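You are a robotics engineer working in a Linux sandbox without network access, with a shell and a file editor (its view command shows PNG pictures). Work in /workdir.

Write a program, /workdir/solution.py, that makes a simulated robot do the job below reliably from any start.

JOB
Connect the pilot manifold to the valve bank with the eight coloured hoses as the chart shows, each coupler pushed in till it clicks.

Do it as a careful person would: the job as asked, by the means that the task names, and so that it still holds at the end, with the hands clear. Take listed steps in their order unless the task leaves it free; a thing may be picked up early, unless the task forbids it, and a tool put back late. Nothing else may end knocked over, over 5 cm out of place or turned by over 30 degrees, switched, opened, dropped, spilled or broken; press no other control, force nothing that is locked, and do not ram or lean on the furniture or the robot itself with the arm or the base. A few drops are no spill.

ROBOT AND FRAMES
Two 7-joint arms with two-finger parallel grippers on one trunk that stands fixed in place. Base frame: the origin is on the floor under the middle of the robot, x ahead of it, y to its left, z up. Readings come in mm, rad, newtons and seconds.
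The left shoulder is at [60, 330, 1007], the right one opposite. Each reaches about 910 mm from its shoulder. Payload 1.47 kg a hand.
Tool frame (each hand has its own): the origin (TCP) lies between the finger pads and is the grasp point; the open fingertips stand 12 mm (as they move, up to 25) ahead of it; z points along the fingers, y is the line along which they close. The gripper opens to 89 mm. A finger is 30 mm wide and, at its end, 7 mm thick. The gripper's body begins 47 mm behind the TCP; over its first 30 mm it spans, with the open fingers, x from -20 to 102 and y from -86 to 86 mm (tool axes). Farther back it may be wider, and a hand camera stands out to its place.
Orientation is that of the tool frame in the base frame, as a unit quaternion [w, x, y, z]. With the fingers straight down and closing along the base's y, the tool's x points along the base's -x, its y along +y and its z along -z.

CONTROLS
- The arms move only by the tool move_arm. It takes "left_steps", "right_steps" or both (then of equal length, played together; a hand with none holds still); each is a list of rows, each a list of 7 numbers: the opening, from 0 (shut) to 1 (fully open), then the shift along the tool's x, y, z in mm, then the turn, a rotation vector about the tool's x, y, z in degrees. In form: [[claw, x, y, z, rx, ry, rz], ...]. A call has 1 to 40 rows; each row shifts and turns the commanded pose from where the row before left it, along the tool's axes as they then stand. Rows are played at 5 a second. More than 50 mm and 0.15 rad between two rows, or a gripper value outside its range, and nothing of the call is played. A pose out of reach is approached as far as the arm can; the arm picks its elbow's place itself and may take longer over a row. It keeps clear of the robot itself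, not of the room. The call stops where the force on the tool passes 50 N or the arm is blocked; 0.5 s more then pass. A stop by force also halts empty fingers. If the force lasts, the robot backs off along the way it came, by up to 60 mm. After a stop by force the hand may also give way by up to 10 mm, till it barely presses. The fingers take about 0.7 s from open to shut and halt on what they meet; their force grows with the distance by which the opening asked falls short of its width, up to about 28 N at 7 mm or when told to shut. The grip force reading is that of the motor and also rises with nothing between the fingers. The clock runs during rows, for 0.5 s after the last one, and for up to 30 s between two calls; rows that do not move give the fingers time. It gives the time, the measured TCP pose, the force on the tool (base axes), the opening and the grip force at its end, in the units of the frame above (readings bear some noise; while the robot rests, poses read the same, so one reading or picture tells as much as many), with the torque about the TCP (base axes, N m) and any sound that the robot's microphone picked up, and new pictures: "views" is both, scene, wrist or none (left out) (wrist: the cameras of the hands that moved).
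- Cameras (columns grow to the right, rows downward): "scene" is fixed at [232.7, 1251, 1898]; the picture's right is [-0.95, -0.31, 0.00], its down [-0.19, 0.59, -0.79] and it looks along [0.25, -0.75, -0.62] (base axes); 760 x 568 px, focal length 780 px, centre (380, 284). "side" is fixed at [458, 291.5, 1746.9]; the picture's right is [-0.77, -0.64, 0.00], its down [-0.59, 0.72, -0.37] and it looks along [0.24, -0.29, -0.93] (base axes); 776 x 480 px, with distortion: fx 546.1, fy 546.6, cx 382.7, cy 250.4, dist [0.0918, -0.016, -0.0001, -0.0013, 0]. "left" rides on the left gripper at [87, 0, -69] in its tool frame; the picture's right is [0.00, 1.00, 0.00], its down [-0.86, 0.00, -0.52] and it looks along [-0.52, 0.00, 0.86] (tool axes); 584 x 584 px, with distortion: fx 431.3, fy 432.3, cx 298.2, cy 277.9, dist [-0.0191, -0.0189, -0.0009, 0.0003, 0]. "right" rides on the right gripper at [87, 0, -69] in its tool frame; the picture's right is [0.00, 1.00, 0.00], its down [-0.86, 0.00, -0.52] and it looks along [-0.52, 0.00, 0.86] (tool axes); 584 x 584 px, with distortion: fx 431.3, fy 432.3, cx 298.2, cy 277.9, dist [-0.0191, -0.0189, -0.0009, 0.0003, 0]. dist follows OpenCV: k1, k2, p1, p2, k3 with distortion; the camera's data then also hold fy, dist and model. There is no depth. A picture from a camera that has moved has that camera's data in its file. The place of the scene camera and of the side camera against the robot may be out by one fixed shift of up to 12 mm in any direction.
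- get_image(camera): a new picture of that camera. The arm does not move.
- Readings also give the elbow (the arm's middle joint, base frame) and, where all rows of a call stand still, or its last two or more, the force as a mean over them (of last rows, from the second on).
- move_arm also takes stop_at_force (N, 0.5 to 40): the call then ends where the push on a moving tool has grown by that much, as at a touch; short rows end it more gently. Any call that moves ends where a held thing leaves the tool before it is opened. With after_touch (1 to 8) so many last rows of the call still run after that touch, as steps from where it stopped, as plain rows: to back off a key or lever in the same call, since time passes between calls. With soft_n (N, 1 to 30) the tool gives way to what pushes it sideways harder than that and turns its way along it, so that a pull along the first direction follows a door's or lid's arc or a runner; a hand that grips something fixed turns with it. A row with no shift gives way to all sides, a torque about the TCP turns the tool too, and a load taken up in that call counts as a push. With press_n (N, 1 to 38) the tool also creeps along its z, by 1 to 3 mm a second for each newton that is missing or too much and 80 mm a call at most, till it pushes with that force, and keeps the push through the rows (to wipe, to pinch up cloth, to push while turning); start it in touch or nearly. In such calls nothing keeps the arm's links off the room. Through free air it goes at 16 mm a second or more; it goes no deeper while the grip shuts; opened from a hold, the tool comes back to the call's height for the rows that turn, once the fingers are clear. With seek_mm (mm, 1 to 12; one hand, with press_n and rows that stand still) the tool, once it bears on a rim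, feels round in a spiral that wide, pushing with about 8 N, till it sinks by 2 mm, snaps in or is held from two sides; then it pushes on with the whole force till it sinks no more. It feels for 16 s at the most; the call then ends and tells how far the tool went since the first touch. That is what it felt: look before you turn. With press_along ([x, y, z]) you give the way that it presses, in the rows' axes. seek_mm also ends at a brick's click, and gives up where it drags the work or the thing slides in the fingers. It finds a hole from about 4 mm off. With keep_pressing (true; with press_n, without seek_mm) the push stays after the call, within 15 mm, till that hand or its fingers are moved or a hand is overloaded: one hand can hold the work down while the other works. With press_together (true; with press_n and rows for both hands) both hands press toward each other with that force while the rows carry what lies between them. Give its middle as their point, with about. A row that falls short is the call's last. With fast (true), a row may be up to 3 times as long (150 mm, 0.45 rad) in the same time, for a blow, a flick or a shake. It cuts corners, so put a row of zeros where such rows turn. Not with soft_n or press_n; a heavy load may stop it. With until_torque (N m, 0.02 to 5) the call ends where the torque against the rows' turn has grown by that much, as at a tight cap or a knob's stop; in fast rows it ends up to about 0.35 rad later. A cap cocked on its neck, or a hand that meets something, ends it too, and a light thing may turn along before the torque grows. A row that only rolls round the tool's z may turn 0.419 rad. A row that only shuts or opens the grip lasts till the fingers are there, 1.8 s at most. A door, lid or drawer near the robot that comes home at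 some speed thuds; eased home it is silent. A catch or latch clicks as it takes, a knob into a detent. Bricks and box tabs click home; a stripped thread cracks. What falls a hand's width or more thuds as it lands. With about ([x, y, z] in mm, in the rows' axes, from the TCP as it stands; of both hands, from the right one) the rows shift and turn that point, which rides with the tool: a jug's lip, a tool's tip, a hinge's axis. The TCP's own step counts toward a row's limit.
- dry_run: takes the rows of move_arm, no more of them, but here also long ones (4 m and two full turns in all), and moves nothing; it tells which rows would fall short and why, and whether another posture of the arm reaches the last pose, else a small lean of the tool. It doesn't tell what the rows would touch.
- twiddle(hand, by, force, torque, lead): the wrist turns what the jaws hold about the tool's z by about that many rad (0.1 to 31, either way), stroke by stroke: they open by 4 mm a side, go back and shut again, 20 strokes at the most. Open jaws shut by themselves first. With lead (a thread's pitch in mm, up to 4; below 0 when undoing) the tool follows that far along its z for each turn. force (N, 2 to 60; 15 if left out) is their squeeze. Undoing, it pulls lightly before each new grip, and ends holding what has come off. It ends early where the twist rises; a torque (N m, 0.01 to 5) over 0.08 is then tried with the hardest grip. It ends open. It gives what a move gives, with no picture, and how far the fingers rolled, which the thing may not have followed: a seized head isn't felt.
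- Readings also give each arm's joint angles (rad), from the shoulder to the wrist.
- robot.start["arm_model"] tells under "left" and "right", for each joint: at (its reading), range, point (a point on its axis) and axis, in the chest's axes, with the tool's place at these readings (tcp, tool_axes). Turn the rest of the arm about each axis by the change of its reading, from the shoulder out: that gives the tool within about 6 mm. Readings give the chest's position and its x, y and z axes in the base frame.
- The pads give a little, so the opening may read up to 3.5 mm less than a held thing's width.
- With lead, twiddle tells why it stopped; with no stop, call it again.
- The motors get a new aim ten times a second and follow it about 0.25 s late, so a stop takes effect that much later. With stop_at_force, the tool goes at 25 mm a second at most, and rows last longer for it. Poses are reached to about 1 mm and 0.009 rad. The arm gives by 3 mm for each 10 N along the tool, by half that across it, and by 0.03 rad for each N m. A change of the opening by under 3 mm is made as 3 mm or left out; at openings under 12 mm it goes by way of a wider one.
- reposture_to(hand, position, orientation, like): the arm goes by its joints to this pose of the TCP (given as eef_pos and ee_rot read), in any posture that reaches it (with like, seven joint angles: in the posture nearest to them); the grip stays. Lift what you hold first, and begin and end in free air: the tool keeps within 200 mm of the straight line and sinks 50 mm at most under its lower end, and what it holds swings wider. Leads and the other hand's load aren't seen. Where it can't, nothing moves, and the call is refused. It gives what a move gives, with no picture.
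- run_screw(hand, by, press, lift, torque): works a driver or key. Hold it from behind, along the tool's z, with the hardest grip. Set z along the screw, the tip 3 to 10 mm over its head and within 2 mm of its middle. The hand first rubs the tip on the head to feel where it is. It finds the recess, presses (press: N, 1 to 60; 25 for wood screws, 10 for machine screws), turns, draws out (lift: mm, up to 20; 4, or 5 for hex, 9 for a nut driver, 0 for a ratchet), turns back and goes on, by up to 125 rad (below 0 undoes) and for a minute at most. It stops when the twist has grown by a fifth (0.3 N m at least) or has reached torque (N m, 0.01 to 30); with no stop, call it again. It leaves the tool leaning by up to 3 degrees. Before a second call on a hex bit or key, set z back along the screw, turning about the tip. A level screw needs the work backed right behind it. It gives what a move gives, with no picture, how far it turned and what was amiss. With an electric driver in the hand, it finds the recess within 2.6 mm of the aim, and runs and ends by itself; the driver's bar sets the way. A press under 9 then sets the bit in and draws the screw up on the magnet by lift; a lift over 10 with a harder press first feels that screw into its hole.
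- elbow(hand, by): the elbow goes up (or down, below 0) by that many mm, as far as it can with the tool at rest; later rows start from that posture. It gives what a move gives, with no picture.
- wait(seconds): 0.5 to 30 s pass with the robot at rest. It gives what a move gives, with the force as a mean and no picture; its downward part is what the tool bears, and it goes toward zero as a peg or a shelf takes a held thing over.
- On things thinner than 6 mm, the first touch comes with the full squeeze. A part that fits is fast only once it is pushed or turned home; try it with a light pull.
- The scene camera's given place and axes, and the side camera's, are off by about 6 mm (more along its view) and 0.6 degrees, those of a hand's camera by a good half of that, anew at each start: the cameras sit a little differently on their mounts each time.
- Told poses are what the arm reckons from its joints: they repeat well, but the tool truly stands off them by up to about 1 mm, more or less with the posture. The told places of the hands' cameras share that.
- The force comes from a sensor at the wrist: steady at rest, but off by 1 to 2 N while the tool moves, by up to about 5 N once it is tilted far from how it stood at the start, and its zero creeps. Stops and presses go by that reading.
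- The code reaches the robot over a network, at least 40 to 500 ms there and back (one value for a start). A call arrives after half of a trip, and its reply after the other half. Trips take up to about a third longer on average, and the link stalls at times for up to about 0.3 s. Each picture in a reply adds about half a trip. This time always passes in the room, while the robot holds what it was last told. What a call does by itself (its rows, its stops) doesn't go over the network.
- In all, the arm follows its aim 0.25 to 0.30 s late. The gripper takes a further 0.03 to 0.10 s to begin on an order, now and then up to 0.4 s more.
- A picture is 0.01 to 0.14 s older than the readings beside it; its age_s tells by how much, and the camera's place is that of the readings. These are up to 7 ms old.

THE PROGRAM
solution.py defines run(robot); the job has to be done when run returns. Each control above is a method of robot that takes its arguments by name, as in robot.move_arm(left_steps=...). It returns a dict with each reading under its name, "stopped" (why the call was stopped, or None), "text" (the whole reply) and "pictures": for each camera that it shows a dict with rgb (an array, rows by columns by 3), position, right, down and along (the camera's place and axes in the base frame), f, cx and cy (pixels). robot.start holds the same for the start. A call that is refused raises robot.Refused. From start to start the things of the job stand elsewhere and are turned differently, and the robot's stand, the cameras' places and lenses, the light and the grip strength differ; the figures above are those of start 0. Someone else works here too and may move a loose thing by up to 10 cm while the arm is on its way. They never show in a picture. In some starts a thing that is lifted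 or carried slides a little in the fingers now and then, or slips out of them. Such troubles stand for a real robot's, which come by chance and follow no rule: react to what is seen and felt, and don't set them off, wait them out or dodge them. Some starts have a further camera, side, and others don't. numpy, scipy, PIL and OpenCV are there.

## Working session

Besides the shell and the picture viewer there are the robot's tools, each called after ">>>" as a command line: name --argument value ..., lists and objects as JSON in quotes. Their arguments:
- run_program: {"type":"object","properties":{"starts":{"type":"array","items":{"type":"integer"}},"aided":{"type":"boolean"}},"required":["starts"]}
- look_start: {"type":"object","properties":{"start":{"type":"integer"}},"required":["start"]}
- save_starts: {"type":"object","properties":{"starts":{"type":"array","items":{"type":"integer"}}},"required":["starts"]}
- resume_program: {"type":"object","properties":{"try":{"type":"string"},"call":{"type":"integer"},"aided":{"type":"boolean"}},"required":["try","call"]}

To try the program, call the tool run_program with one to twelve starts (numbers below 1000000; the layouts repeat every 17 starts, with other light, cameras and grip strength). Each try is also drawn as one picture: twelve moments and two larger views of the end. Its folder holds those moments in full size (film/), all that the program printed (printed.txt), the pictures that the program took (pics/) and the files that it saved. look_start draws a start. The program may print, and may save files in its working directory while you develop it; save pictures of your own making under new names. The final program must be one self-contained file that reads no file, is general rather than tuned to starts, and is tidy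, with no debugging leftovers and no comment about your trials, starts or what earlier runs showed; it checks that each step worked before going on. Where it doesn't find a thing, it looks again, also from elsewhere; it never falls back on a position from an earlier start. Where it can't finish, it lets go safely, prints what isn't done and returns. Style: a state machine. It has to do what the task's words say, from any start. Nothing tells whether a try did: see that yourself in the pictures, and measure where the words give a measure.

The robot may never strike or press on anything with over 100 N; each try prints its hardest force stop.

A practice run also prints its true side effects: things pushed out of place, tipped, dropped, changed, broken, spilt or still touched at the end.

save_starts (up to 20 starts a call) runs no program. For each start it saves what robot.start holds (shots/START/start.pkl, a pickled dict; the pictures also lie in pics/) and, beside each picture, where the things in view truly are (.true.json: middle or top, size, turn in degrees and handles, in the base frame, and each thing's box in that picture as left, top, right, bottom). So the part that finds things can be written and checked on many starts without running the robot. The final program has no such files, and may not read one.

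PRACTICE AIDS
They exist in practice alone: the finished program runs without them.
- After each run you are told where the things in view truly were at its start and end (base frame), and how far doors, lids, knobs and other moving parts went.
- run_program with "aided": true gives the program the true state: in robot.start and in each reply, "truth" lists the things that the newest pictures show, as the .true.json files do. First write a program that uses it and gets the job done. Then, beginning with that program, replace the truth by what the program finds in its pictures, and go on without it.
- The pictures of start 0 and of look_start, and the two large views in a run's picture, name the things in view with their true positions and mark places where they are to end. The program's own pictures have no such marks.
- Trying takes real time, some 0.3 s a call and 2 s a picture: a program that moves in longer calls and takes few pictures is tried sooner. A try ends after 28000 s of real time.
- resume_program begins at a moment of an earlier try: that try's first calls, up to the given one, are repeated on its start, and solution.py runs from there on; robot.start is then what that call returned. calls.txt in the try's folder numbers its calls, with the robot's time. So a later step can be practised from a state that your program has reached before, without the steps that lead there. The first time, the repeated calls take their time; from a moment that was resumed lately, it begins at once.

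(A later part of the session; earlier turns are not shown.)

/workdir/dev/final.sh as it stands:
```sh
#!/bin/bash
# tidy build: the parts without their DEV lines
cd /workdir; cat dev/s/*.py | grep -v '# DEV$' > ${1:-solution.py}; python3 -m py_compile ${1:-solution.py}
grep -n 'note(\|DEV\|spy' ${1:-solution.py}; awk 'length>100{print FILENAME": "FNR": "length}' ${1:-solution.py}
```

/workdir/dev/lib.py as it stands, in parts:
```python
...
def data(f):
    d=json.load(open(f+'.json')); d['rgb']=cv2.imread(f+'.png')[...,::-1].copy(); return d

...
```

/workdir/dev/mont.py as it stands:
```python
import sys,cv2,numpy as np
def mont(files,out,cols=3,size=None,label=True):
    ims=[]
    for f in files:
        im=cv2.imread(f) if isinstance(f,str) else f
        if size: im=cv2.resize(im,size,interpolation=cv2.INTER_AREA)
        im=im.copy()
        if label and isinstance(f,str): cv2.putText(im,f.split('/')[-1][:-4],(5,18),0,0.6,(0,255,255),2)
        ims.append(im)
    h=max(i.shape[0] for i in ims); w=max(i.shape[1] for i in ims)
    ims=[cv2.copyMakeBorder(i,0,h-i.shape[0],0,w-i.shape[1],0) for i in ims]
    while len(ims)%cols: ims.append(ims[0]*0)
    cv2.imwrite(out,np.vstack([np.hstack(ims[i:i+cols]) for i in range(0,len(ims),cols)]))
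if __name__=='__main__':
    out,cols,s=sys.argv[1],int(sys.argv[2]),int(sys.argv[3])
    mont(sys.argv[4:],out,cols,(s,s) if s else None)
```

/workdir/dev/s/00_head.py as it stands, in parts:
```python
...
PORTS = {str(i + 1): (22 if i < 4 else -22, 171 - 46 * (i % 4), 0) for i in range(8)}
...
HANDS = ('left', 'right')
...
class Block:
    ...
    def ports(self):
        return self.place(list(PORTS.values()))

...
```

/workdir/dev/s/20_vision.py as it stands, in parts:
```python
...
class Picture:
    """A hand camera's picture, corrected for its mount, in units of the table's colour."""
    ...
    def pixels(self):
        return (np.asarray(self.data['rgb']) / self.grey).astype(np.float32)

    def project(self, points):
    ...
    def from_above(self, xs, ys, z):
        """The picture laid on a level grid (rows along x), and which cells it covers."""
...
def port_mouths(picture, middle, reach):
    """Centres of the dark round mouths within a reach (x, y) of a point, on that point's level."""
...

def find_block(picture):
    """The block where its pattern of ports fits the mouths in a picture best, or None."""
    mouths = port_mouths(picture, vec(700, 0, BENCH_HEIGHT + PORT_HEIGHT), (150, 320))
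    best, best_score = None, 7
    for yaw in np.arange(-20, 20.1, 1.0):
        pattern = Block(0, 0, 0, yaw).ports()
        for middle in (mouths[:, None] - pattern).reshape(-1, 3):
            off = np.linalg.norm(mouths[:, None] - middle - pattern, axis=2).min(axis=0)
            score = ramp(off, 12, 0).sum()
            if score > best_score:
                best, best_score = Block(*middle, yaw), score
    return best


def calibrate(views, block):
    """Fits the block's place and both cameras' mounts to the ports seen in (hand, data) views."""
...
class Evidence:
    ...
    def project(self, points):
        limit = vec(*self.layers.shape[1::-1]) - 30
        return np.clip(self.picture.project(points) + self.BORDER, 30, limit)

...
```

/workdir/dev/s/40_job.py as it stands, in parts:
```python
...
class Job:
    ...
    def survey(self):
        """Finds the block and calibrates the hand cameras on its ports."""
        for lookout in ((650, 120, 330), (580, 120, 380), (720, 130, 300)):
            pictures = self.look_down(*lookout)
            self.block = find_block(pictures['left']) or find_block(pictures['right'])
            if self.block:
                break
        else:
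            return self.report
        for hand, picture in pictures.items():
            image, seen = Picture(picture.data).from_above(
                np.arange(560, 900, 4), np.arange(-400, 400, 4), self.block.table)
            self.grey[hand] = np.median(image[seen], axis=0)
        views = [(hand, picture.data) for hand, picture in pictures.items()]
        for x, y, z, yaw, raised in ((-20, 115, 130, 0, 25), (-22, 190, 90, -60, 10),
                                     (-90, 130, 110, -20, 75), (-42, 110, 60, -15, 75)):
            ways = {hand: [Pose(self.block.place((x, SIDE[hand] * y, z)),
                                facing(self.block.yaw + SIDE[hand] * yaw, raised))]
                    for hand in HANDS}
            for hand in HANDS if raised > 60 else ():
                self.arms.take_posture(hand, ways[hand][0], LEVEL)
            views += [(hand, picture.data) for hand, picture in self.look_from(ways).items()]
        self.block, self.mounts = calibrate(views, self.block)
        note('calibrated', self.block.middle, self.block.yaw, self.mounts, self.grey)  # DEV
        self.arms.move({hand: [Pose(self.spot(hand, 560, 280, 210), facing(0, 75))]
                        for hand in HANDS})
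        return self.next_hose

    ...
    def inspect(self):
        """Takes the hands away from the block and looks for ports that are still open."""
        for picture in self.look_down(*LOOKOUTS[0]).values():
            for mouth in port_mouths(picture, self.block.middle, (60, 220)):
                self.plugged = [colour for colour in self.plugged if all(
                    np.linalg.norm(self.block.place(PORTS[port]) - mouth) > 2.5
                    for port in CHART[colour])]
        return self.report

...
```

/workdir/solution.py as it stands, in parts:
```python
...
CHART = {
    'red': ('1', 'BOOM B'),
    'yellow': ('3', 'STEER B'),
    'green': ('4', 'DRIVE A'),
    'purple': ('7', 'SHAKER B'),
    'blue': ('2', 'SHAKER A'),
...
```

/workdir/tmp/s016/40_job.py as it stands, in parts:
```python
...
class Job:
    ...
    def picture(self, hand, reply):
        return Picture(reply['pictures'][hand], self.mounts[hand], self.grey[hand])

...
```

>>> run_program --starts '[51000,51001,51002,51003,51004,51005,51006,51007,51008,51009,51010,51011]'

```text
start 51000: the program ran to its end; ended at 970 s after 441 calls; force stops 0; side effects: none; picture: runs/021_start51000/film.png
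truly, at the start (base frame, mm): red pilot hose middle [794.0, 72.0, 743.0]; red coupler middle [801.0, 319.0, 747.0], turned -9.0 degrees; red coupler middle [796.0, -175.0, 747.0], turned -4.0 degrees; blue pilot hose middle [611.0, -121.0, 743.0]; blue coupler middle [601.0, 127.0, 747.0], turned 2.0 degrees; blue coupler middle [622.0, -369.0, 747.0], turned 2.0 degrees; yellow pilot hose middle [862.0, 36.0, 743.0]; yellow coupler middle [871.0, 284.0, 747.0], turned -2.0 degrees; yellow coupler middle [854.0, -212.0, 747.0], turned -2.0 degrees; green pilot hose middle [539.0, -106.0, 743.0]; green coupler middle [539.0, 142.0, 747.0], turned 0.0 degrees; green coupler middle [538.0, -355.0, 747.0], turned 0.0 degrees; orange pilot hose middle [630.0, 45.0, 743.0]; orange coupler middle [630.0, 293.0, 747.0], turned 0.0 degrees; orange coupler middle [630.0, -203.0, 747.0], turned 0.0 degrees; white pilot hose middle [769.0, -42.0, 745.0]
truly, at the end (base frame, mm): red pilot hose middle [734.0, 67.0, 927.0]; red coupler middle [724.0, 171.0, 803.0], turned 15.0 degrees; red coupler middle [727.0, -33.0, 803.0], turned -165.0 degrees; blue pilot hose middle [705.0, 26.0, 928.0]; blue coupler middle [724.0, 125.0, 803.0], turned 40.0 degrees; blue coupler middle [677.0, -79.0, 803.0], turned -145.0 degrees; yellow pilot hose middle [731.0, -26.0, 929.0]; yellow coupler middle [724.0, 79.0, 803.0], turned 12.0 degrees; yellow coupler middle [727.0, -125.0, 803.0], turned -155.0 degrees; green pilot hose middle [708.0, -75.0, 927.0]; green coupler middle [724.0, 33.0, 803.0], turned -19.0 degrees; green coupler middle [677.0, -171.0, 803.0], turned -101.0 degrees; orange pilot hose middle [683.0, 71.0, 929.0]; orange coupler middle [680.0, 171.0, 803.0],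 turned 14.0 degrees; orange coupler middle [677.0, -33.0, 803.0], turned -160.0 degrees; white pilot hose middle [671.0, 2.0, 919.0]
white, catch: this hose is wound round the one in hand
All eight hoses are connected.

start 51001: the program ran to its end; ended at 878 s after 409 calls; force stops 0; side effects: none; picture: runs/021_start51001/film.png
truly, at the start (base frame, mm): red pilot hose middle [782.0, 29.0, 745.0]; red coupler middle [767.0, 276.0, 747.0], turned 5.0 degrees; red coupler middle [799.0, -219.0, 747.0], turned 4.0 degrees; blue pilot hose middle [613.0, -30.0, 743.0]; blue coupler middle [601.0, 218.0, 747.0], turned 3.0 degrees; blue coupler middle [625.0, -279.0, 747.0], turned 3.0 degrees; yellow pilot hose middle [884.0, -14.0, 743.0]; yellow coupler middle [871.0, 234.0, 747.0], turned 3.0 degrees; yellow coupler middle [897.0, -262.0, 747.0], turned 3.0 degrees; green pilot hose middle [541.0, -71.0, 743.0]; green coupler middle [536.0, 177.0, 747.0], turned 2.0 degrees; green coupler middle [549.0, -320.0, 747.0], turned 1.0 degrees; orange pilot hose middle [633.0, 48.0, 743.0]; orange coupler middle [636.0, 296.0, 747.0], turned -1.0 degrees; orange coupler middle [631.0, -201.0, 747.0], turned -1.0 degrees; white pilot hose middle [836.0, -48.0, 743.0]
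truly, at the end (base frame, mm): red pilot hose middle [739.0, 66.0, 927.0]; red coupler middle [724.0, 171.0, 803.0], turned 14.0 degrees; red coupler middle [727.0, -33.0, 803.0], turned -165.0 degrees; blue pilot hose middle [710.0, 25.0, 928.0]; blue coupler middle [724.0, 125.0, 803.0], turned 39.0 degrees; blue coupler middle [677.0, -79.0, 803.0], turned -146.0 degrees; yellow pilot hose middle [735.0, -27.0, 929.0]; yellow coupler middle [724.0, 79.0, 803.0], turned 14.0 degrees; yellow coupler middle [727.0, -125.0, 803.0], turned -166.0 degrees; green pilot hose middle [719.0, -69.0, 926.0]; green coupler middle [724.0, 33.0, 803.0], turned 26.0 degrees; green coupler middle [677.0, -171.0, 803.0], turned -136.0 degrees; orange pilot hose middle [688.0, 71.0, 928.0]; orange coupler middle [680.0, 171.0, 803.0], turned 11.0 degrees; orange coupler middle [677.0, -33.0, 803.0], turned -163.0 degrees; white pilot hose middle [684.0, -3.0, 922.0]
All eight hoses are connected.

start 51002: the program ran to its end; ended at 888 s after 413 calls; force stops 0; side effects: none; picture: runs/021_start51002/film.png
truly, at the start (base frame, mm): red pilot hose middle [792.0, 56.0, 743.0]; red coupler middle [790.0, 305.0, 747.0], turned 0.0 degrees; red coupler middle [794.0, -192.0, 747.0], turned 0.0 degrees; blue pilot hose middle [600.0, -26.0, 743.0]; blue coupler middle [601.0, 223.0, 747.0], turned 0.0 degrees; blue coupler middle [599.0, -274.0, 747.0], turned 0.0 degrees; yellow pilot hose middle [899.0, -67.0, 743.0]; yellow coupler middle [877.0, 181.0, 747.0], turned 5.0 degrees; yellow coupler middle [922.0, -314.0, 747.0], turned 5.0 degrees; green pilot hose middle [559.0, -94.0, 745.0]; green coupler middle [633.0, 139.0, 752.0], turned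 -30.0 degrees; green coupler middle [542.0, -340.0, 747.0], turned 0.0 degrees; orange pilot hose middle [630.0, 45.0, 743.0]; orange coupler middle [630.0, 294.0, 747.0], turned 0.0 degrees; orange coupler middle [630.0, -203.0, 747.0], turned 0.0 degrees; white pilot hose middle [836.0, -74.0, 743.0]
truly, at the end (base frame, mm): red pilot hose middle [736.0, 67.0, 927.0]; red coupler middle [724.0, 171.0, 803.0], turned 14.0 degrees; red coupler middle [727.0, -33.0, 803.0], turned -157.0 degrees; blue pilot hose middle [704.0, 25.0, 929.0]; blue coupler middle [724.0, 125.0, 803.0], turned 38.0 degrees; blue coupler middle [677.0, -79.0, 803.0], turned -143.0 degrees; yellow pilot hose middle [732.0, -27.0, 929.0]; yellow coupler middle [724.0, 79.0, 803.0], turned 13.0 degrees; yellow coupler middle [727.0, -125.0, 803.0], turned -166.0 degrees; green pilot hose middle [715.0, -68.0, 927.0]; green coupler middle [724.0, 33.0, 803.0], turned 40.0 degrees; green coupler middle [677.0, -171.0, 803.0], turned -166.0 degrees; orange pilot hose middle [684.0, 71.0, 929.0]; orange coupler middle [680.0, 171.0, 803.0], turned 13.0 degrees; orange coupler middle [677.0, -33.0, 803.0], turned -155.0 degrees; white pilot hose middle [680.0, -3.0, 922.0]
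All eight hoses are connected.

start 51003: the program ran to its end; ended at 1036 s after 435 calls; force stops 0; side effects: none; picture: runs/021_start51003/film.png
truly, at the start (base frame, mm): red pilot hose middle [801.0, 41.0, 743.0]; red coupler middle [799.0, 290.0, 747.0], turned 0.0 degrees; red coupler middle [804.0, -207.0, 747.0], turned 0.0 degrees; blue pilot hose middle [609.0, -98.0, 743.0]; blue coupler middle [595.0, 150.0, 747.0], turned 3.0 degrees; blue coupler middle [624.0, -346.0, 747.0], turned 3.0 degrees; yellow pilot hose middle [852.0, 35.0, 743.0]; yellow coupler middle [840.0, 283.0, 747.0], turned 3.0 degrees; yellow coupler middle [865.0, -213.0, 747.0], turned 3.0 degrees; green pilot hose middle [543.0, -41.0, 743.0]; green coupler middle [535.0, 207.0, 747.0], turned 2.0 degrees; green coupler middle [552.0, -289.0, 747.0], turned 2.0 degrees; orange pilot hose middle [637.0, 72.0, 743.0]; orange coupler middle [646.0, 320.0, 747.0], turned -2.0 degrees; orange coupler middle [628.0, -176.0, 747.0], turned -2.0 degrees; white pilot hose middle [832.0, -53.0, 743.0]
truly, at the end (base frame, mm): red pilot hose middle [736.0, 66.0, 927.0]; red coupler middle [724.0, 171.0, 803.0], turned 12.0 degrees; red coupler middle [727.0, -33.0, 803.0], turned -159.0 degrees; blue pilot hose middle [704.0, 25.0, 929.0]; blue coupler middle [724.0, 125.0, 803.0], turned 38.0 degrees; blue coupler middle [677.0, -79.0, 803.0], turned -143.0 degrees; yellow pilot hose middle [732.0, -26.0, 929.0]; yellow coupler middle [724.0, 79.0, 803.0], turned 11.0 degrees; yellow coupler middle [727.0, -125.0, 803.0], turned -156.0 degrees; green pilot hose middle [717.0, -68.0, 927.0]; green coupler middle [724.0, 33.0, 803.0], turned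 37.0 degrees; green coupler middle [677.0, -171.0, 803.0], turned -146.0 degrees; orange pilot hose middle [684.0, 71.0, 929.0]; orange coupler middle [680.0, 171.0, 803.0], turned 10.0 degrees; orange coupler middle [677.0, -33.0, 803.0], turned -160.0 degrees; white pilot hose middle [680.0, -3.0, 922.0]
red, lift: stopped in row 6 (left hand): the held thing left the tool; the commanded pose is now the measured one
purple, lift: stopped in row 4 (left hand): the held thing left the tool; the commanded pose is now the measured one
teal, drag: stopped in row 9 (right hand): the held thing left the tool; the commanded pose is now the measured one
All eight hoses are connected.

start 51004: the program ran to its end; ended at 997 s after 416 calls; force stops 0; side effects: none; picture: runs/021_start51004/film.png
truly, at the start (base frame, mm): red pilot hose middle [801.0, 39.0, 743.0]; red coupler middle [795.0, 287.0, 747.0], turned 1.0 degrees; red coupler middle [806.0, -210.0, 747.0], turned 1.0 degrees; blue pilot hose middle [597.0, -68.0, 743.0]; blue coupler middle [598.0, 181.0, 747.0], turned 0.0 degrees; blue coupler middle [596.0, -316.0, 747.0], turned 0.0 degrees; yellow pilot hose middle [864.0, 66.0, 743.0]; yellow coupler middle [873.0, 314.0, 747.0], turned -2.0 degrees; yellow coupler middle [855.0, -182.0, 747.0], turned -2.0 degrees; green pilot hose middle [553.0, -167.0, 743.0]; green coupler middle [540.0, 82.0, 747.0], turned 3.0 degrees; green coupler middle [569.0, -415.0, 747.0], turned 4.0 degrees; orange pilot hose middle [639.0, 56.0, 743.0]; orange coupler middle [655.0, 304.0, 747.0], turned -4.0 degrees; orange coupler middle [623.0, -192.0, 747.0], turned -4.0 degrees; white pilot hose middle [821.0, -45.0, 743.0]
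truly, at the end (base frame, mm): red pilot hose middle [736.0, 66.0, 927.0]; red coupler middle [724.0, 171.0, 803.0], turned 13.0 degrees; red coupler middle [727.0, -33.0, 803.0], turned -163.0 degrees; blue pilot hose middle [704.0, 25.0, 929.0]; blue coupler middle [724.0, 125.0, 803.0], turned 37.0 degrees; blue coupler middle [677.0, -79.0, 803.0], turned -142.0 degrees; yellow pilot hose middle [732.0, -24.0, 929.0]; yellow coupler middle [724.0, 79.0, 803.0], turned 39.0 degrees; yellow coupler middle [727.0, -125.0, 803.0], turned -135.0 degrees; green pilot hose middle [717.0, -68.0, 927.0]; green coupler middle [724.0, 33.0, 803.0], turned 37.0 degrees; green coupler middle [677.0, -171.0, 803.0], turned -145.0 degrees; orange pilot hose middle [684.0, 71.0, 929.0]; orange coupler middle [680.0, 171.0, 803.0], turned 12.0 degrees; orange coupler middle [677.0, -33.0, 803.0], turned -161.0 degrees; white pilot hose middle [680.0, -3.0, 922.0]
All eight hoses are connected.

start 51005: the program ran to its end; ended at 890 s after 401 calls; force stops 0; side effects: none; picture: runs/021_start51005/film.png
truly, at the start (base frame, mm): red pilot hose middle [779.0, 84.0, 743.0]; red coupler middle [757.0, 330.0, 747.0], turned -1.0 degrees; red coupler middle [801.0, -161.0, 747.0], turned -1.0 degrees; blue pilot hose middle [619.0, -121.0, 743.0]; blue coupler middle [636.0, 127.0, 747.0], turned -7.0 degrees; blue coupler middle [621.0, -370.0, 747.0], turned 3.0 degrees; yellow pilot hose middle [852.0, 56.0, 744.0]; yellow coupler middle [866.0, 304.0, 747.0], turned -2.0 degrees; yellow coupler middle [836.0, -190.0, 747.0], turned 3.0 degrees; green pilot hose middle [588.0, -33.0, 743.0]; green coupler middle [605.0, 214.0, 747.0],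 turned -11.0 degrees; green coupler middle [576.0, -282.0, 747.0], turned -4.0 degrees; orange pilot hose middle [642.0, 101.0, 743.0]; orange coupler middle [660.0, 349.0, 747.0], turned -4.0 degrees; orange coupler middle [624.0, -147.0, 747.0], turned -3.0 degrees; white pilot hose middle [852.0, -60.0, 744.0]
truly, at the end (base frame, mm): red pilot hose middle [734.0, 67.0, 927.0]; red coupler middle [724.0, 171.0, 803.0], turned 44.0 degrees; red coupler middle [727.0, -33.0, 803.0], turned -180.0 degrees; blue pilot hose middle [703.0, 26.0, 929.0]; blue coupler middle [724.0, 125.0, 803.0], turned 38.0 degrees; blue coupler middle [677.0, -79.0, 803.0], turned -143.0 degrees; yellow pilot hose middle [731.0, -24.0, 929.0]; yellow coupler middle [724.0, 79.0, 803.0], turned 40.0 degrees; yellow coupler middle [727.0, -125.0, 803.0], turned -135.0 degrees; green pilot hose middle [715.0, -69.0, 927.0]; green coupler middle [724.0, 33.0, 803.0], turned 39.0 degrees; green coupler middle [677.0, -171.0, 803.0], turned -147.0 degrees; orange pilot hose middle [685.0, 71.0, 929.0]; orange coupler middle [680.0, 171.0, 803.0], turned 9.0 degrees; orange coupler middle [677.0, -33.0, 803.0], turned -160.0 degrees; white pilot hose middle [680.0, 2.0, 923.0]
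All eight hoses are connected.

start 51006: the program ran to its end; ended at 917 s after 423 calls; force stops 0; side effects: none; picture: runs/021_start51006/film.png
truly, at the start (base frame, mm): red pilot hose middle [807.0, 99.0, 743.0]; red coupler middle [807.0, 347.0, 747.0], turned 0.0 degrees; red coupler middle [808.0, -150.0, 747.0], turned 0.0 degrees; blue pilot hose middle [631.0, -81.0, 745.0]; blue coupler middle [592.0, 164.0, 747.0], turned 4.0 degrees; blue coupler middle [671.0, -326.0, 747.0], turned 6.0 degrees; yellow pilot hose middle [871.0, 70.0, 743.0]; yellow coupler middle [848.0, 317.0, 747.0], turned 2.0 degrees; yellow coupler middle [913.0, -175.0, 747.0], turned 12.0 degrees; green pilot hose middle [551.0, -45.0, 745.0]; green coupler middle [547.0, 201.0, 747.0], turned -3.0 degrees; green coupler middle [568.0, -292.0, 747.0], turned 1.0 degrees; orange pilot hose middle [628.0, 69.0, 743.0]; orange coupler middle [631.0, 317.0, 747.0], turned -1.0 degrees; orange coupler middle [626.0, -180.0, 747.0], turned 0.0 degrees; white pilot hose middle [850.0, -138.0, 743.0]
truly, at the end (base frame, mm): red pilot hose middle [735.0, 67.0, 927.0]; red coupler middle [724.0, 171.0, 803.0], turned 17.0 degrees; red coupler middle [727.0, -33.0, 803.0], turned -164.0 degrees; blue pilot hose middle [703.0, 24.0, 929.0]; blue coupler middle [724.0, 125.0, 803.0], turned 4.0 degrees; blue coupler middle [677.0, -79.0, 803.0], turned -167.0 degrees; yellow pilot hose middle [731.0, -27.0, 929.0]; yellow coupler middle [724.0, 79.0, 803.0], turned 14.0 degrees; yellow coupler middle [727.0, -125.0, 803.0], turned -165.0 degrees; green pilot hose middle [714.0, -69.0, 927.0]; green coupler middle [724.0, 33.0, 803.0], turned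 37.0 degrees; green coupler middle [677.0, -171.0, 803.0], turned -145.0 degrees; orange pilot hose middle [683.0, 71.0, 928.0]; orange coupler middle [680.0, 171.0, 803.0], turned 15.0 degrees; orange coupler middle [677.0, -33.0, 803.0], turned -167.0 degrees; white pilot hose middle [679.0, -1.0, 922.0]
red, drag: stopped in row 6 (left hand): the held thing left the tool; the commanded pose is now the measured one
All eight hoses are connected.

start 51007: the program ran to its end; ended at 890 s after 410 calls; force stops 0; side effects: none; picture: runs/021_start51007/film.png
truly, at the start (base frame, mm): red pilot hose middle [771.0, 78.0, 743.0]; red coupler middle [751.0, 323.0, 747.0], turned -4.0 degrees; red coupler middle [794.0, -166.0, 747.0], turned -4.0 degrees; blue pilot hose middle [604.0, -69.0, 743.0]; blue coupler middle [600.0, 180.0, 747.0], turned 2.0 degrees; blue coupler middle [613.0, -317.0, 747.0], turned 3.0 degrees; yellow pilot hose middle [843.0, 87.0, 743.0]; yellow coupler middle [825.0, 335.0, 747.0], turned 4.0 degrees; yellow coupler middle [862.0, -161.0, 747.0], turned 4.0 degrees; green pilot hose middle [534.0, -87.0, 743.0]; green coupler middle [538.0, 161.0, 747.0], turned -1.0 degrees; green coupler middle [531.0, -336.0, 747.0], turned -1.0 degrees; orange pilot hose middle [621.0, 2.0, 743.0]; orange coupler middle [619.0, 250.0, 747.0], turned 0.0 degrees; orange coupler middle [621.0, -247.0, 747.0], turned 1.0 degrees; white pilot hose middle [881.0, -41.0, 743.0]
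truly, at the end (base frame, mm): red pilot hose middle [736.0, 67.0, 927.0]; red coupler middle [724.0, 171.0, 803.0], turned 11.0 degrees; red coupler middle [727.0, -33.0, 803.0], turned -154.0 degrees; blue pilot hose middle [703.0, 25.0, 929.0]; blue coupler middle [724.0, 125.0, 803.0], turned 11.0 degrees; blue coupler middle [677.0, -79.0, 803.0], turned -114.0 degrees; yellow pilot hose middle [733.0, -27.0, 929.0]; yellow coupler middle [724.0, 79.0, 803.0], turned 12.0 degrees; yellow coupler middle [727.0, -125.0, 803.0], turned -165.0 degrees; green pilot hose middle [717.0, -69.0, 927.0]; green coupler middle [724.0, 33.0, 803.0], turned 39.0 degrees; green coupler middle [677.0, -171.0, 803.0], turned -149.0 degrees; orange pilot hose middle [683.0, 72.0, 929.0]; orange coupler middle [680.0, 171.0, 803.0], turned 12.0 degrees; orange coupler middle [677.0, -33.0, 803.0], turned -158.0 degrees; white pilot hose middle [680.0, -1.0, 922.0]
white, lift: stopped in row 5 (right hand): the held thing left the tool; the commanded pose is now the measured one
All eight hoses are connected.

start 51008: the program ran to its end; ended at 933 s after 426 calls; force stops 0; side effects: none; picture: runs/021_start51008/film.png
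truly, at the start (base frame, mm): red pilot hose middle [794.0, 63.0, 745.0]; red coupler middle [743.0, 304.0, 747.0], turned 5.0 degrees; red coupler middle [816.0, -179.0, 747.0], turned -11.0 degrees; blue pilot hose middle [588.0, -65.0, 743.0]; blue coupler middle [594.0, 183.0, 747.0], turned -1.0 degrees; blue coupler middle [583.0, -314.0, 747.0], turned -1.0 degrees; yellow pilot hose middle [883.0, -66.0, 743.0]; yellow coupler middle [899.0, 182.0, 747.0], turned -4.0 degrees; yellow coupler middle [868.0, -314.0, 747.0], turned -4.0 degrees; green pilot hose middle [538.0, -27.0, 743.0]; green coupler middle [544.0, 221.0, 747.0], turned -1.0 degrees; green coupler middle [532.0, -276.0, 747.0], turned -1.0 degrees; orange pilot hose middle [624.0, 24.0, 743.0]; orange coupler middle [629.0, 273.0, 747.0], turned -1.0 degrees; orange coupler middle [619.0, -224.0, 747.0], turned -1.0 degrees; white pilot hose middle [771.0, -150.0, 743.0]
truly, at the end (base frame, mm): red pilot hose middle [736.0, 66.0, 927.0]; red coupler middle [724.0, 171.0, 803.0], turned 15.0 degrees; red coupler middle [727.0, -33.0, 803.0], turned -164.0 degrees; blue pilot hose middle [704.0, 25.0, 929.0]; blue coupler middle [724.0, 125.0, 803.0], turned 34.0 degrees; blue coupler middle [677.0, -79.0, 803.0], turned -141.0 degrees; yellow pilot hose middle [733.0, -23.0, 929.0]; yellow coupler middle [724.0, 79.0, 803.0], turned 37.0 degrees; yellow coupler middle [727.0, -125.0, 803.0], turned -135.0 degrees; green pilot hose middle [717.0, -69.0, 927.0]; green coupler middle [724.0, 33.0, 803.0], turned 32.0 degrees; green coupler middle [677.0, -171.0, 803.0], turned -137.0 degrees; orange pilot hose middle [684.0, 71.0, 928.0]; orange coupler middle [680.0, 171.0, 803.0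], turned 12.0 degrees; orange coupler middle [677.0, -33.0, 803.0], turned -165.0 degrees; white pilot hose middle [680.0, 0.0, 922.0]
All eight hoses are connected.

start 51009: the program ran to its end; ended at 854 s after 410 calls; force stops 0; side effects: none; picture: runs/021_start51009/film.png
truly, at the start (base frame, mm): red pilot hose middle [770.0, 96.0, 745.0]; red coupler middle [755.0, 342.0, 747.0], turned -7.0 degrees; red coupler middle [803.0, -148.0, 747.0], turned -1.0 degrees; blue pilot hose middle [608.0, -66.0, 743.0]; blue coupler middle [597.0, 182.0, 747.0], turned 3.0 degrees; blue coupler middle [619.0, -314.0, 747.0], turned 3.0 degrees; yellow pilot hose middle [882.0, 40.0, 743.0]; yellow coupler middle [865.0, 288.0, 747.0], turned 4.0 degrees; yellow coupler middle [900.0, -208.0, 747.0], turned 4.0 degrees; green pilot hose middle [544.0, -144.0, 743.0]; green coupler middle [535.0, 104.0, 747.0], turned 2.0 degrees; green coupler middle [555.0, -393.0, 747.0], turned 2.0 degrees; orange pilot hose middle [635.0, 59.0, 743.0]; orange coupler middle [644.0, 307.0, 747.0], turned -2.0 degrees; orange coupler middle [626.0, -189.0, 747.0], turned -2.0 degrees; white pilot hose middle [826.0, 7.0, 743.0]
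truly, at the end (base frame, mm): red pilot hose middle [736.0, 67.0, 927.0]; red coupler middle [724.0, 171.0, 803.0], turned 13.0 degrees; red coupler middle [727.0, -33.0, 803.0], turned -156.0 degrees; blue pilot hose middle [704.0, 25.0, 929.0]; blue coupler middle [724.0, 125.0, 803.0], turned 39.0 degrees; blue coupler middle [677.0, -79.0, 803.0], turned -146.0 degrees; yellow pilot hose middle [733.0, -26.0, 929.0]; yellow coupler middle [724.0, 79.0, 803.0], turned 15.0 degrees; yellow coupler middle [727.0, -125.0, 803.0], turned -165.0 degrees; green pilot hose middle [717.0, -69.0, 927.0]; green coupler middle [724.0, 33.0, 803.0], turned 29.0 degrees; green coupler middle [677.0, -171.0, 803.0], turned -138.0 degrees; orange pilot hose middle [684.0, 71.0, 929.0]; orange coupler middle [680.0, 171.0, 803.0], turned -12.0 degrees; orange coupler middle [677.0, -33.0, 803.0], turned -150.0 degrees; white pilot hose middle [681.0, -4.0, 923.0]
All eight hoses are connected.

start 51010: the program ran to its end; ended at 982 s after 441 calls; force stops 0; side effects: none; picture: runs/021_start51010/film.png
truly, at the start (base frame, mm): red pilot hose middle [788.0, 26.0, 743.0]; red coupler middle [785.0, 274.0, 747.0], turned 1.0 degrees; red coupler middle [791.0, -222.0, 747.0], turned 1.0 degrees; blue pilot hose middle [594.0, -36.0, 743.0]; blue coupler middle [595.0, 212.0, 747.0], turned 0.0 degrees; blue coupler middle [594.0, -285.0, 747.0], turned 0.0 degrees; yellow pilot hose middle [851.0, 108.0, 743.0]; yellow coupler middle [838.0, 356.0, 747.0], turned 3.0 degrees; yellow coupler middle [864.0, -140.0, 747.0], turned 3.0 degrees; green pilot hose middle [540.0, -69.0, 743.0]; green coupler middle [544.0, 179.0, 747.0], turned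 -1.0 degrees; green coupler middle [536.0, -318.0, 747.0], turned -1.0 degrees; orange pilot hose middle [625.0, 66.0, 743.0]; orange coupler middle [632.0, 314.0, 747.0], turned -2.0 degrees; orange coupler middle [617.0, -182.0, 747.0], turned -2.0 degrees; white pilot hose middle [822.0, -54.0, 743.0]
truly, at the end (base frame, mm): red pilot hose middle [735.0, 67.0, 927.0]; red coupler middle [724.0, 171.0, 803.0], turned 19.0 degrees; red coupler middle [727.0, -33.0, 803.0], turned -160.0 degrees; blue pilot hose middle [704.0, 26.0, 929.0]; blue coupler middle [724.0, 125.0, 803.0], turned 35.0 degrees; blue coupler middle [677.0, -79.0, 803.0], turned -142.0 degrees; yellow pilot hose middle [731.0, -27.0, 929.0]; yellow coupler middle [724.0, 79.0, 803.0], turned -5.0 degrees; yellow coupler middle [727.0, -125.0, 803.0], turned -156.0 degrees; green pilot hose middle [715.0, -69.0, 927.0]; green coupler middle [724.0, 33.0, 803.0], turned 37.0 degrees; green coupler middle [677.0, -171.0, 803.0], turned -145.0 degrees; orange pilot hose middle [684.0, 71.0, 928.0]; orange coupler middle [680.0, 171.0, 803.0], turned 14.0 degrees; orange coupler middle [677.0, -33.0, 803.0], turned -167.0 degrees; white pilot hose middle [681.0, 4.0, 923.0]
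white, bring: stopped in row 10 (left hand): the held thing left the tool; the commanded pose is now the measured one
Not done: the yellow hose from port 3 to STEER B.

start 51011: the program ran to its end; ended at 856 s after 405 calls; force stops 0; side effects: none; picture: runs/021_start51011/film.png
truly, at the start (base frame, mm): red pilot hose middle [789.0, 40.0, 743.0]; red coupler middle [775.0, 288.0, 747.0], turned 3.0 degrees; red coupler middle [804.0, -208.0, 747.0], turned 3.0 degrees; blue pilot hose middle [611.0, -81.0, 743.0]; blue coupler middle [599.0, 164.0, 747.0], turned -7.0 degrees; blue coupler middle [633.0, -328.0, 747.0], turned 2.0 degrees; yellow pilot hose middle [836.0, 39.0, 746.0]; yellow coupler middle [829.0, 287.0, 747.0], turned -170.0 degrees; yellow coupler middle [866.0, -206.0, 747.0], turned 16.0 degrees; green pilot hose middle [547.0, -57.0, 743.0]; green coupler middle [545.0, 191.0, 747.0], turned 1.0 degrees; green coupler middle [551.0, -306.0, 747.0], turned 1.0 degrees; orange pilot hose middle [612.0, 31.0, 745.0]; orange coupler middle [630.0, 277.0, 747.0], turned 0.0 degrees; orange coupler middle [551.0, -208.0, 752.0], turned -21.0 degrees; white pilot hose middle [877.0, -26.0, 750.0]
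truly, at the end (base frame, mm): red pilot hose middle [736.0, 66.0, 927.0]; red coupler middle [724.0, 171.0, 803.0], turned 14.0 degrees; red coupler middle [727.0, -33.0, 803.0], turned -163.0 degrees; blue pilot hose middle [704.0, 25.0, 929.0]; blue coupler middle [724.0, 125.0, 803.0], turned 40.0 degrees; blue coupler middle [677.0, -79.0, 803.0], turned -149.0 degrees; yellow pilot hose middle [730.0, -25.0, 929.0]; yellow coupler middle [724.0, 79.0, 803.0], turned -49.0 degrees; yellow coupler middle [727.0, -125.0, 803.0], turned -102.0 degrees; green pilot hose middle [716.0, -68.0, 927.0]; green coupler middle [724.0, 33.0, 803.0], turned 31.0 degrees; green coupler middle [677.0, -171.0, 803.0], turned -137.0 degrees; orange pilot hose middle [682.0, 74.0, 928.0]; orange coupler middle [680.0, 171.0, 803.0], turned 36.0 degrees; orange coupler middle [677.0, -33.0, 803.0], turned -135.0 degrees; white pilot hose middle [680.0, -2.0, 923.0]
All eight hoses are connected.
```

```bash
cd /workdir; cat dev/lib.py | head -60; ls runs/021_start51010 ; ls runs/021_start51010/pics | tail -5; tail -5 runs/021_start51010/calls.txt | cut -c1-250
```

```text
import sys,glob,json,pickle,time; sys.path.insert(0,'/workdir/dev')
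NOTES=[]
def note(*a): NOTES.append(a)
for f in sorted(glob.glob('/workdir/dev/s/*.py')): exec(compile(open(f).read(),f,'exec'))
np.set_printoptions(precision=2,suppress=True,linewidth=200)
from mont import mont
def survey(n): return f'/workdir/runs/{"011" if n<9 else "012"}_start{n}'
def pics(n,h): return [f[:-4] for f in sorted(glob.glob(survey(n)+f'/pics/*_{h}.png'))]
def data(f):
    d=json.load(open(f+'.json')); d['rgb']=cv2.imread(f+'.png')[...,::-1].copy(); return d

import re,os
def picmap(run):
    """call number in log.txt -> picture prefix"""
    ns=[int(l[1:].split()[0]) for l in open(run+'/log.txt') if l.startswith('#') and ' PIC' in l]
    ps=sorted({int(os.path.basename(f).split('_')[0]) for f in glob.glob(run+'/pics/*.png')}-{0})
    assert len(ns)==len(ps),(len(ns),len(ps))
    return {n:f'{run}/pics/{p:03d}' for n,p in zip(ns,ps)}
def replies(run): return {r['n']:r for r in map(json.loads,open(run+'/replies.jsonl'))}
def states(run):
    """call number -> (state, colour)"""
    out={}; s=None
    for l in open(run+'/log.txt'):
        if l.startswith('   STATE'): s=tuple(l.split()[1:3])
        elif l.startswith('#'): out[int(l[1:].split()[0])]=s
    return out
def posof(r,h):
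    w,x,y,z=r[h+'_ee_rot']; return Pose(vec(*r[h+'_eef_pos']),Rotation.from_quat([x,y,z,w]).as_matrix())
def truth(r,c): return [t for t in (r.get('truth') or []) if t['name']==c+' coupler']
calls.txt
film
film.png
pics
printed.txt
solution.py
471_right.png
496_left.json
496_left.png
496_right.json
496_right.png
437 976.0 s reposture_to
438 977.9 s reposture_to
439 979.5 s reposture_to
440 981.1 s reposture_to
441 982.2 s move_arm
```

```bash
cd /workdir; cat > /tmp/insp.py <<'E'
import sys; sys.path.insert(0,'/workdir/dev')
from lib import *
def setup(run):
    P={h:[f[:-4] for f in sorted(glob.glob(run+f'/pics/*_{h}.png'))] for h in HANDS}
    P={h:[p for p in P[h] if not os.path.basename(p).startswith('000')] for h in HANDS}
    first={h:Picture(data(P[h][0])) for h in HANDS}
    block=find_block(first['left']) or find_block(first['right'])
    grey={}
    for h in HANDS:
        image,seen=first[h].from_above(np.arange(560,900,4),np.arange(-400,400,4),block.table); grey[h]=np.median(image[seen],axis=0)
    block,mounts=calibrate([(h,data(P[h][i])) for i in range(5) for h in HANDS],block)
    return P,block,mounts,grey
if __name__=='__main__':
  for run in sorted(sum([glob.glob(f'/workdir/runs/{a}*') for a in sys.argv[1:]],[])):
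    P,block,mounts,grey=setup(run); out=[]
    for h in HANDS:
        pic=Picture(data(P[h][-1]),mounts[h],grey[h])
        for m in port_mouths(pic,block.middle,(60,220)):
            d=np.linalg.norm(block.ports()-m,axis=1); uv=pic.project(m); x,y=np.rint(uv).astype(int)
            out.append((h,list(PORTS)[d.argmin()],round(d.min(),1),uv.round().tolist(),pic.pixels()[y-2:y+3,x-2:x+3].mean((0,1)).round(2).tolist()))
    print(run[-14:],out)
E
python3 /tmp/insp.py 021 020 019 2>&1 | cut -c1-330
```

```text
/019_start1702 [('left', '3', np.float64(3.2), [504.0, 221.0], [1.6299999952316284, 1.3799999952316284, 0.7699999809265137])]
/019_start1704 []
/019_start1706 [('right', 'DRIVE A', np.float64(25.3), [187.0, 277.0], [0.4300000071525574, 0.5299999713897705, 0.5699999928474426])]
/019_start1707 []
/019_start1709 []
/019_start1710 [('left', '2', np.float64(12.8), [459.0, 224.0], [1.659999966621399, 1.690000057220459, 1.75]), ('right', 'DRIVE A', np.float64(26.4), [163.0, 276.0], [0.41999998688697815, 0.4399999976158142, 0.46000000834465027])]
/019_start1711 [('left', '6', np.float64(1.5), [468.0, 260.0], [1.149999976158142, 1.159999966621399, 1.2000000476837158]), ('right', 'STEER A', np.float64(28.2), [147.0, 280.0], [0.3499999940395355, 0.4399999976158142, 0.47999998927116394]), ('right', 'STEER A', np.float64(0.3), [130.0, 260.0], [0.4300000071525574, 0.4300000071
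/019_start1713 [('left', '6', np.float64(1.4), [462.0, 259.0], [1.4500000476837158, 1.4800000190734863, 1.5499999523162842]), ('right', 'STEER A', np.float64(1.3), [123.0, 263.0], [0.3700000047683716, 0.36000001430511475, 0.38999998569488525])]
/020_start1700 [('left', '3', np.float64(20.7), [536.0, 220.0], [0.949999988079071, 1.0, 0.9900000095367432])]
/020_start1701 [('right', 'DRIVE A', np.float64(25.3), [186.0, 277.0], [0.5, 0.6399999856948853, 0.699999988079071])]
/020_start1703 []
/020_start1705 [('left', '6', np.float64(12.0), [476.0, 249.0], [1.8799999952316284, 1.899999976158142, 1.9700000286102295]), ('right', 'BOOM B', np.float64(15.2), [32.0, 204.0], [0.7900000214576721, 0.9300000071525574, 1.090000033378601])]
/020_start1708 []
/020_start1712 [('left', '2', np.float64(13.8), [460.0, 229.0], [1.4500000476837158, 1.4700000286102295, 1.5]), ('left', '2', np.float64(24.3), [454.0, 198.0], [1.2599999904632568, 0.5799999833106995, 0.5799999833106995])]
/020_start1714 []
/020_start1715 [('right', 'STEER A', np.float64(30.3), [111.0, 233.0], [0.44999998807907104, 0.7799999713897705, 0.8700000047683716])]
/020_start1716 [('right', 'SHAKER A', np.float64(24.5), [93.0, 234.0], [1.600000023841858, 1.5800000429153442, 1.5800000429153442]), ('right', 'BOOM B', np.float64(25.8), [40.0, 186.0], [0.4399999976158142, 1.1200000047683716, 0.9599999785423279])]
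/020_start1719 [('right', 'BOOM A', np.float64(24.9), [40.0, 233.0], [1.7799999713897705, 1.7300000190734863, 1.7400000095367432])]
/020_start1728 []
/020_start1730 [('right', 'BOOM A', np.float64(24.4), [39.0, 238.0], [1.8200000524520874, 1.7699999809265137, 1.7599999904632568])]
021_start51000 [('right', 'DRIVE A', np.float64(26.3), [191.0, 280.0], [0.46000000834465027, 0.5299999713897705, 0.5400000214576721]), ('right', 'STEER B', np.float64(29.4), [111.0, 232.0], [0.36000001430511475, 0.6800000071525574, 0.7799999713897705])]
021_start51001 []
021_start51002 [('right', 'DRIVE A', np.float64(37.4), [208.0, 277.0], [0.5, 0.5199999809265137, 0.5299999713897705]), ('right', 'BOOM A', np.float64(24.9), [46.0, 239.0], [1.850000023841858, 1.7699999809265137, 1.75])]
021_start51003 [('right', 'STEER B', np.float64(11.7), [113.0, 204.0], [1.899999976158142, 1.5700000524520874, 0.6499999761581421])]
021_start51004 []
021_start51005 [('right', 'DRIVE A', np.float64(26.0), [185.0, 283.0], [0.5400000214576721, 0.5799999833106995, 0.6100000143051147])]
021_start51006 []
021_start51007 []
021_start51008 [('right', 'BOOM A', np.float64(28.2), [14.0, 268.0], [0.5400000214576721, 0.550000011920929, 0.550000011920929]), ('right', 'BOOM A', np.float64(24.6), [39.0, 237.0], [1.75, 1.7100000381469727, 1.6799999475479126])]
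021_start51009 []
021_start51010 [('left', '6', np.float64(13.4), [482.0, 259.0], [1.9500000476837158, 1.9700000286102295, 2.049999952316284]), ('left', '3', np.float64(2.0), [512.0, 220.0], [1.7899999618530273, 1.4800000190734863, 0.6700000166893005]), ('right', 'DRIVE A', np.float64(26.9), [187.0, 282.0], [0.5, 0.5299999713897705, 0.52999997138
021_start51011 [('left', '5', np.float64(26.2), [434.0, 279.0], [0.6499999761581421, 0.6399999856948853, 0.6499999761581421])]
```

```bash
cd /workdir; python3 - <<'E'
import cv2, numpy as np, glob
ims=[]
for run,pts in (('021_start51010',[(512,220)]),('019_start1711',[(468,260)])):
    im=cv2.imread(sorted(glob.glob(f'/workdir/runs/{run}/pics/*_left.png'))[-1])
    c=cv2.resize(im[180:300,430:584],None,fx=4,fy=4,interpolation=cv2.INTER_CUBIC)
    for x,y in pts: cv2.circle(c,((x-430)*4+2,(y-180)*4+2),30,(255,0,255),1)
    ims.append(c)
cv2.imwrite('/tmp/m.png',np.hstack(ims))
E
```

```text
(no output)
```

View /tmp/m.png

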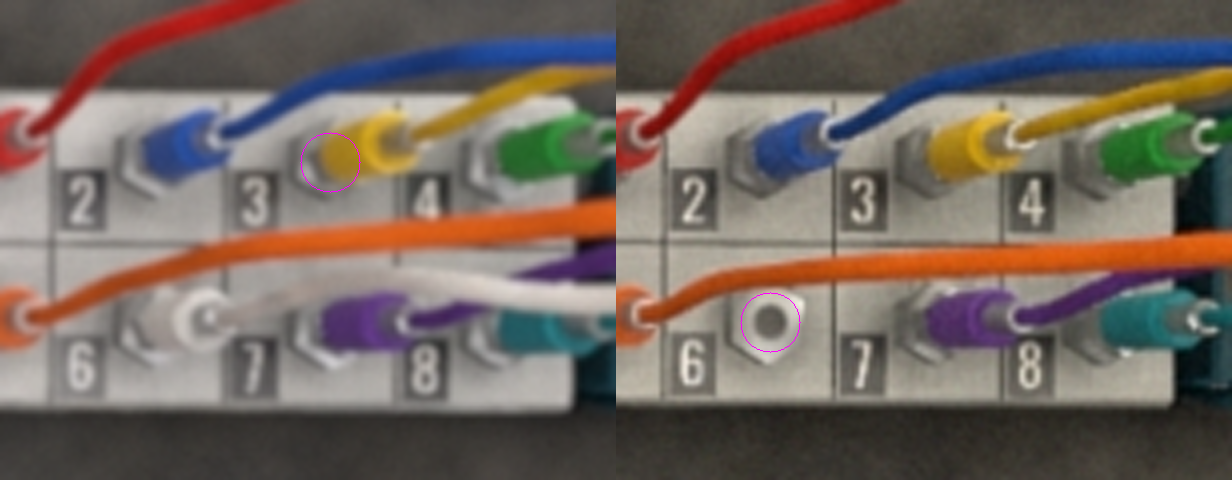

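```bash
cd /workdir; python3 - <<'E'
p='dev/s/20_vision.py'; s=open(p).read()
old='''def find_block(picture):'''
new='''def open_ports(picture, block):
    """The ports that show a bare grey mouth, with no coupler in it."""
    image, found = picture.pixels(), set()
    for mouth in port_mouths(picture, block.middle, (60, 220)):
        column, row = np.rint(picture.project(mouth)).astype(int)
        if np.ptp(image[row, column]) < 0.4:
            found.update(name for name, port in zip(PORTS, block.ports())
                         if np.linalg.norm(port - mouth) < 2.5)
    return found


def find_block(picture):'''
assert s.count(old)==1; open(p,'w').write(s.replace(old,new))
p='dev/s/40_job.py'; s=open(p).read()
old=s[s.index("            for mouth in port_mouths(picture, self.block.middle, (60, 220)):"):s.index("        return self.report\n\n    def report")]
new='''            bare = open_ports(picture, self.block)
            self.plugged = [colour for colour in self.plugged if bare.isdisjoint(CHART[colour])]
'''
open(p,'w').write(s.replace(old,new))
E
cat > /tmp/insp2.py <<'E'
import sys; sys.path.insert(0,'/tmp')
from insp import *
for run in sorted(sum([glob.glob(f'/workdir/runs/{a}*') for a in sys.argv[1:]],[])):
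    P,block,mounts,grey=setup(run)
    print(run[-14:],[sorted(open_ports(Picture(data(P[h][-1]),mounts[h],grey[h]),block)) for h in HANDS], end='; ')
E
python3 /tmp/insp2.py 019 020 021; dev/final.sh; echo; diff dev/final_v1.py solution.py; cp solution.py dev/final_v2.py
```

```text
/019_start1702 [[], []]; /019_start1704 [[], []]; /019_start1706 [[], []]; /019_start1707 [[], []]; /019_start1709 [[], []]; /019_start1710 [[], []]; /019_start1711 [['6'], ['STEER A']]; /019_start1713 [['6'], ['STEER A']]; /020_start1700 [[], []]; /020_start1701 [[], []]; /020_start1703 [[], []]; /020_start1705 [[], []]; /020_start1708 [[], []]; /020_start1712 [[], []]; /020_start1714 [[], []]; /020_start1715 [[], []]; /020_start1716 [[], []]; /020_start1719 [[], []]; /020_start1728 [[], []]; /020_start1730 [[], []]; 021_start51000 [[], []]; 021_start51001 [[], []]; 021_start51002 [[], []]; 021_start51003 [[], []]; 021_start51004 [[], []]; 021_start51005 [[], []]; 021_start51006 [[], []]; 021_start51007 [[], []]; 021_start51008 [[], []]; 021_start51009 [[], []]; 021_start51010 [[], []]; 021_start51011 [[], []]; 
405a406,416
> def open_ports(picture, block):
>     """The ports that show a bare grey mouth, with no coupler in it."""
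>     image, found = picture.pixels(), set()
>     for mouth in port_mouths(picture, block.middle, (60, 220)):
>         column, row = np.rint(picture.project(mouth)).astype(int)
>         if np.ptp(image[row, column]) < 0.4:
>             found.update(name for name, port in zip(PORTS, block.ports())
>                          if np.linalg.norm(port - mouth) < 2.5)
>     return found
> 
> 
1268,1271c1279,1280
<             for mouth in port_mouths(picture, self.block.middle, (60, 220)):
<                 self.plugged = [colour for colour in self.plugged if all(
<                     np.linalg.norm(self.block.place(PORTS[port]) - mouth) > 2.5
<                     for port in CHART[colour])]
---
>             bare = open_ports(picture, self.block)
>             self.plugged = [colour for colour in self.plugged if bare.isdisjoint(CHART[colour])]
```

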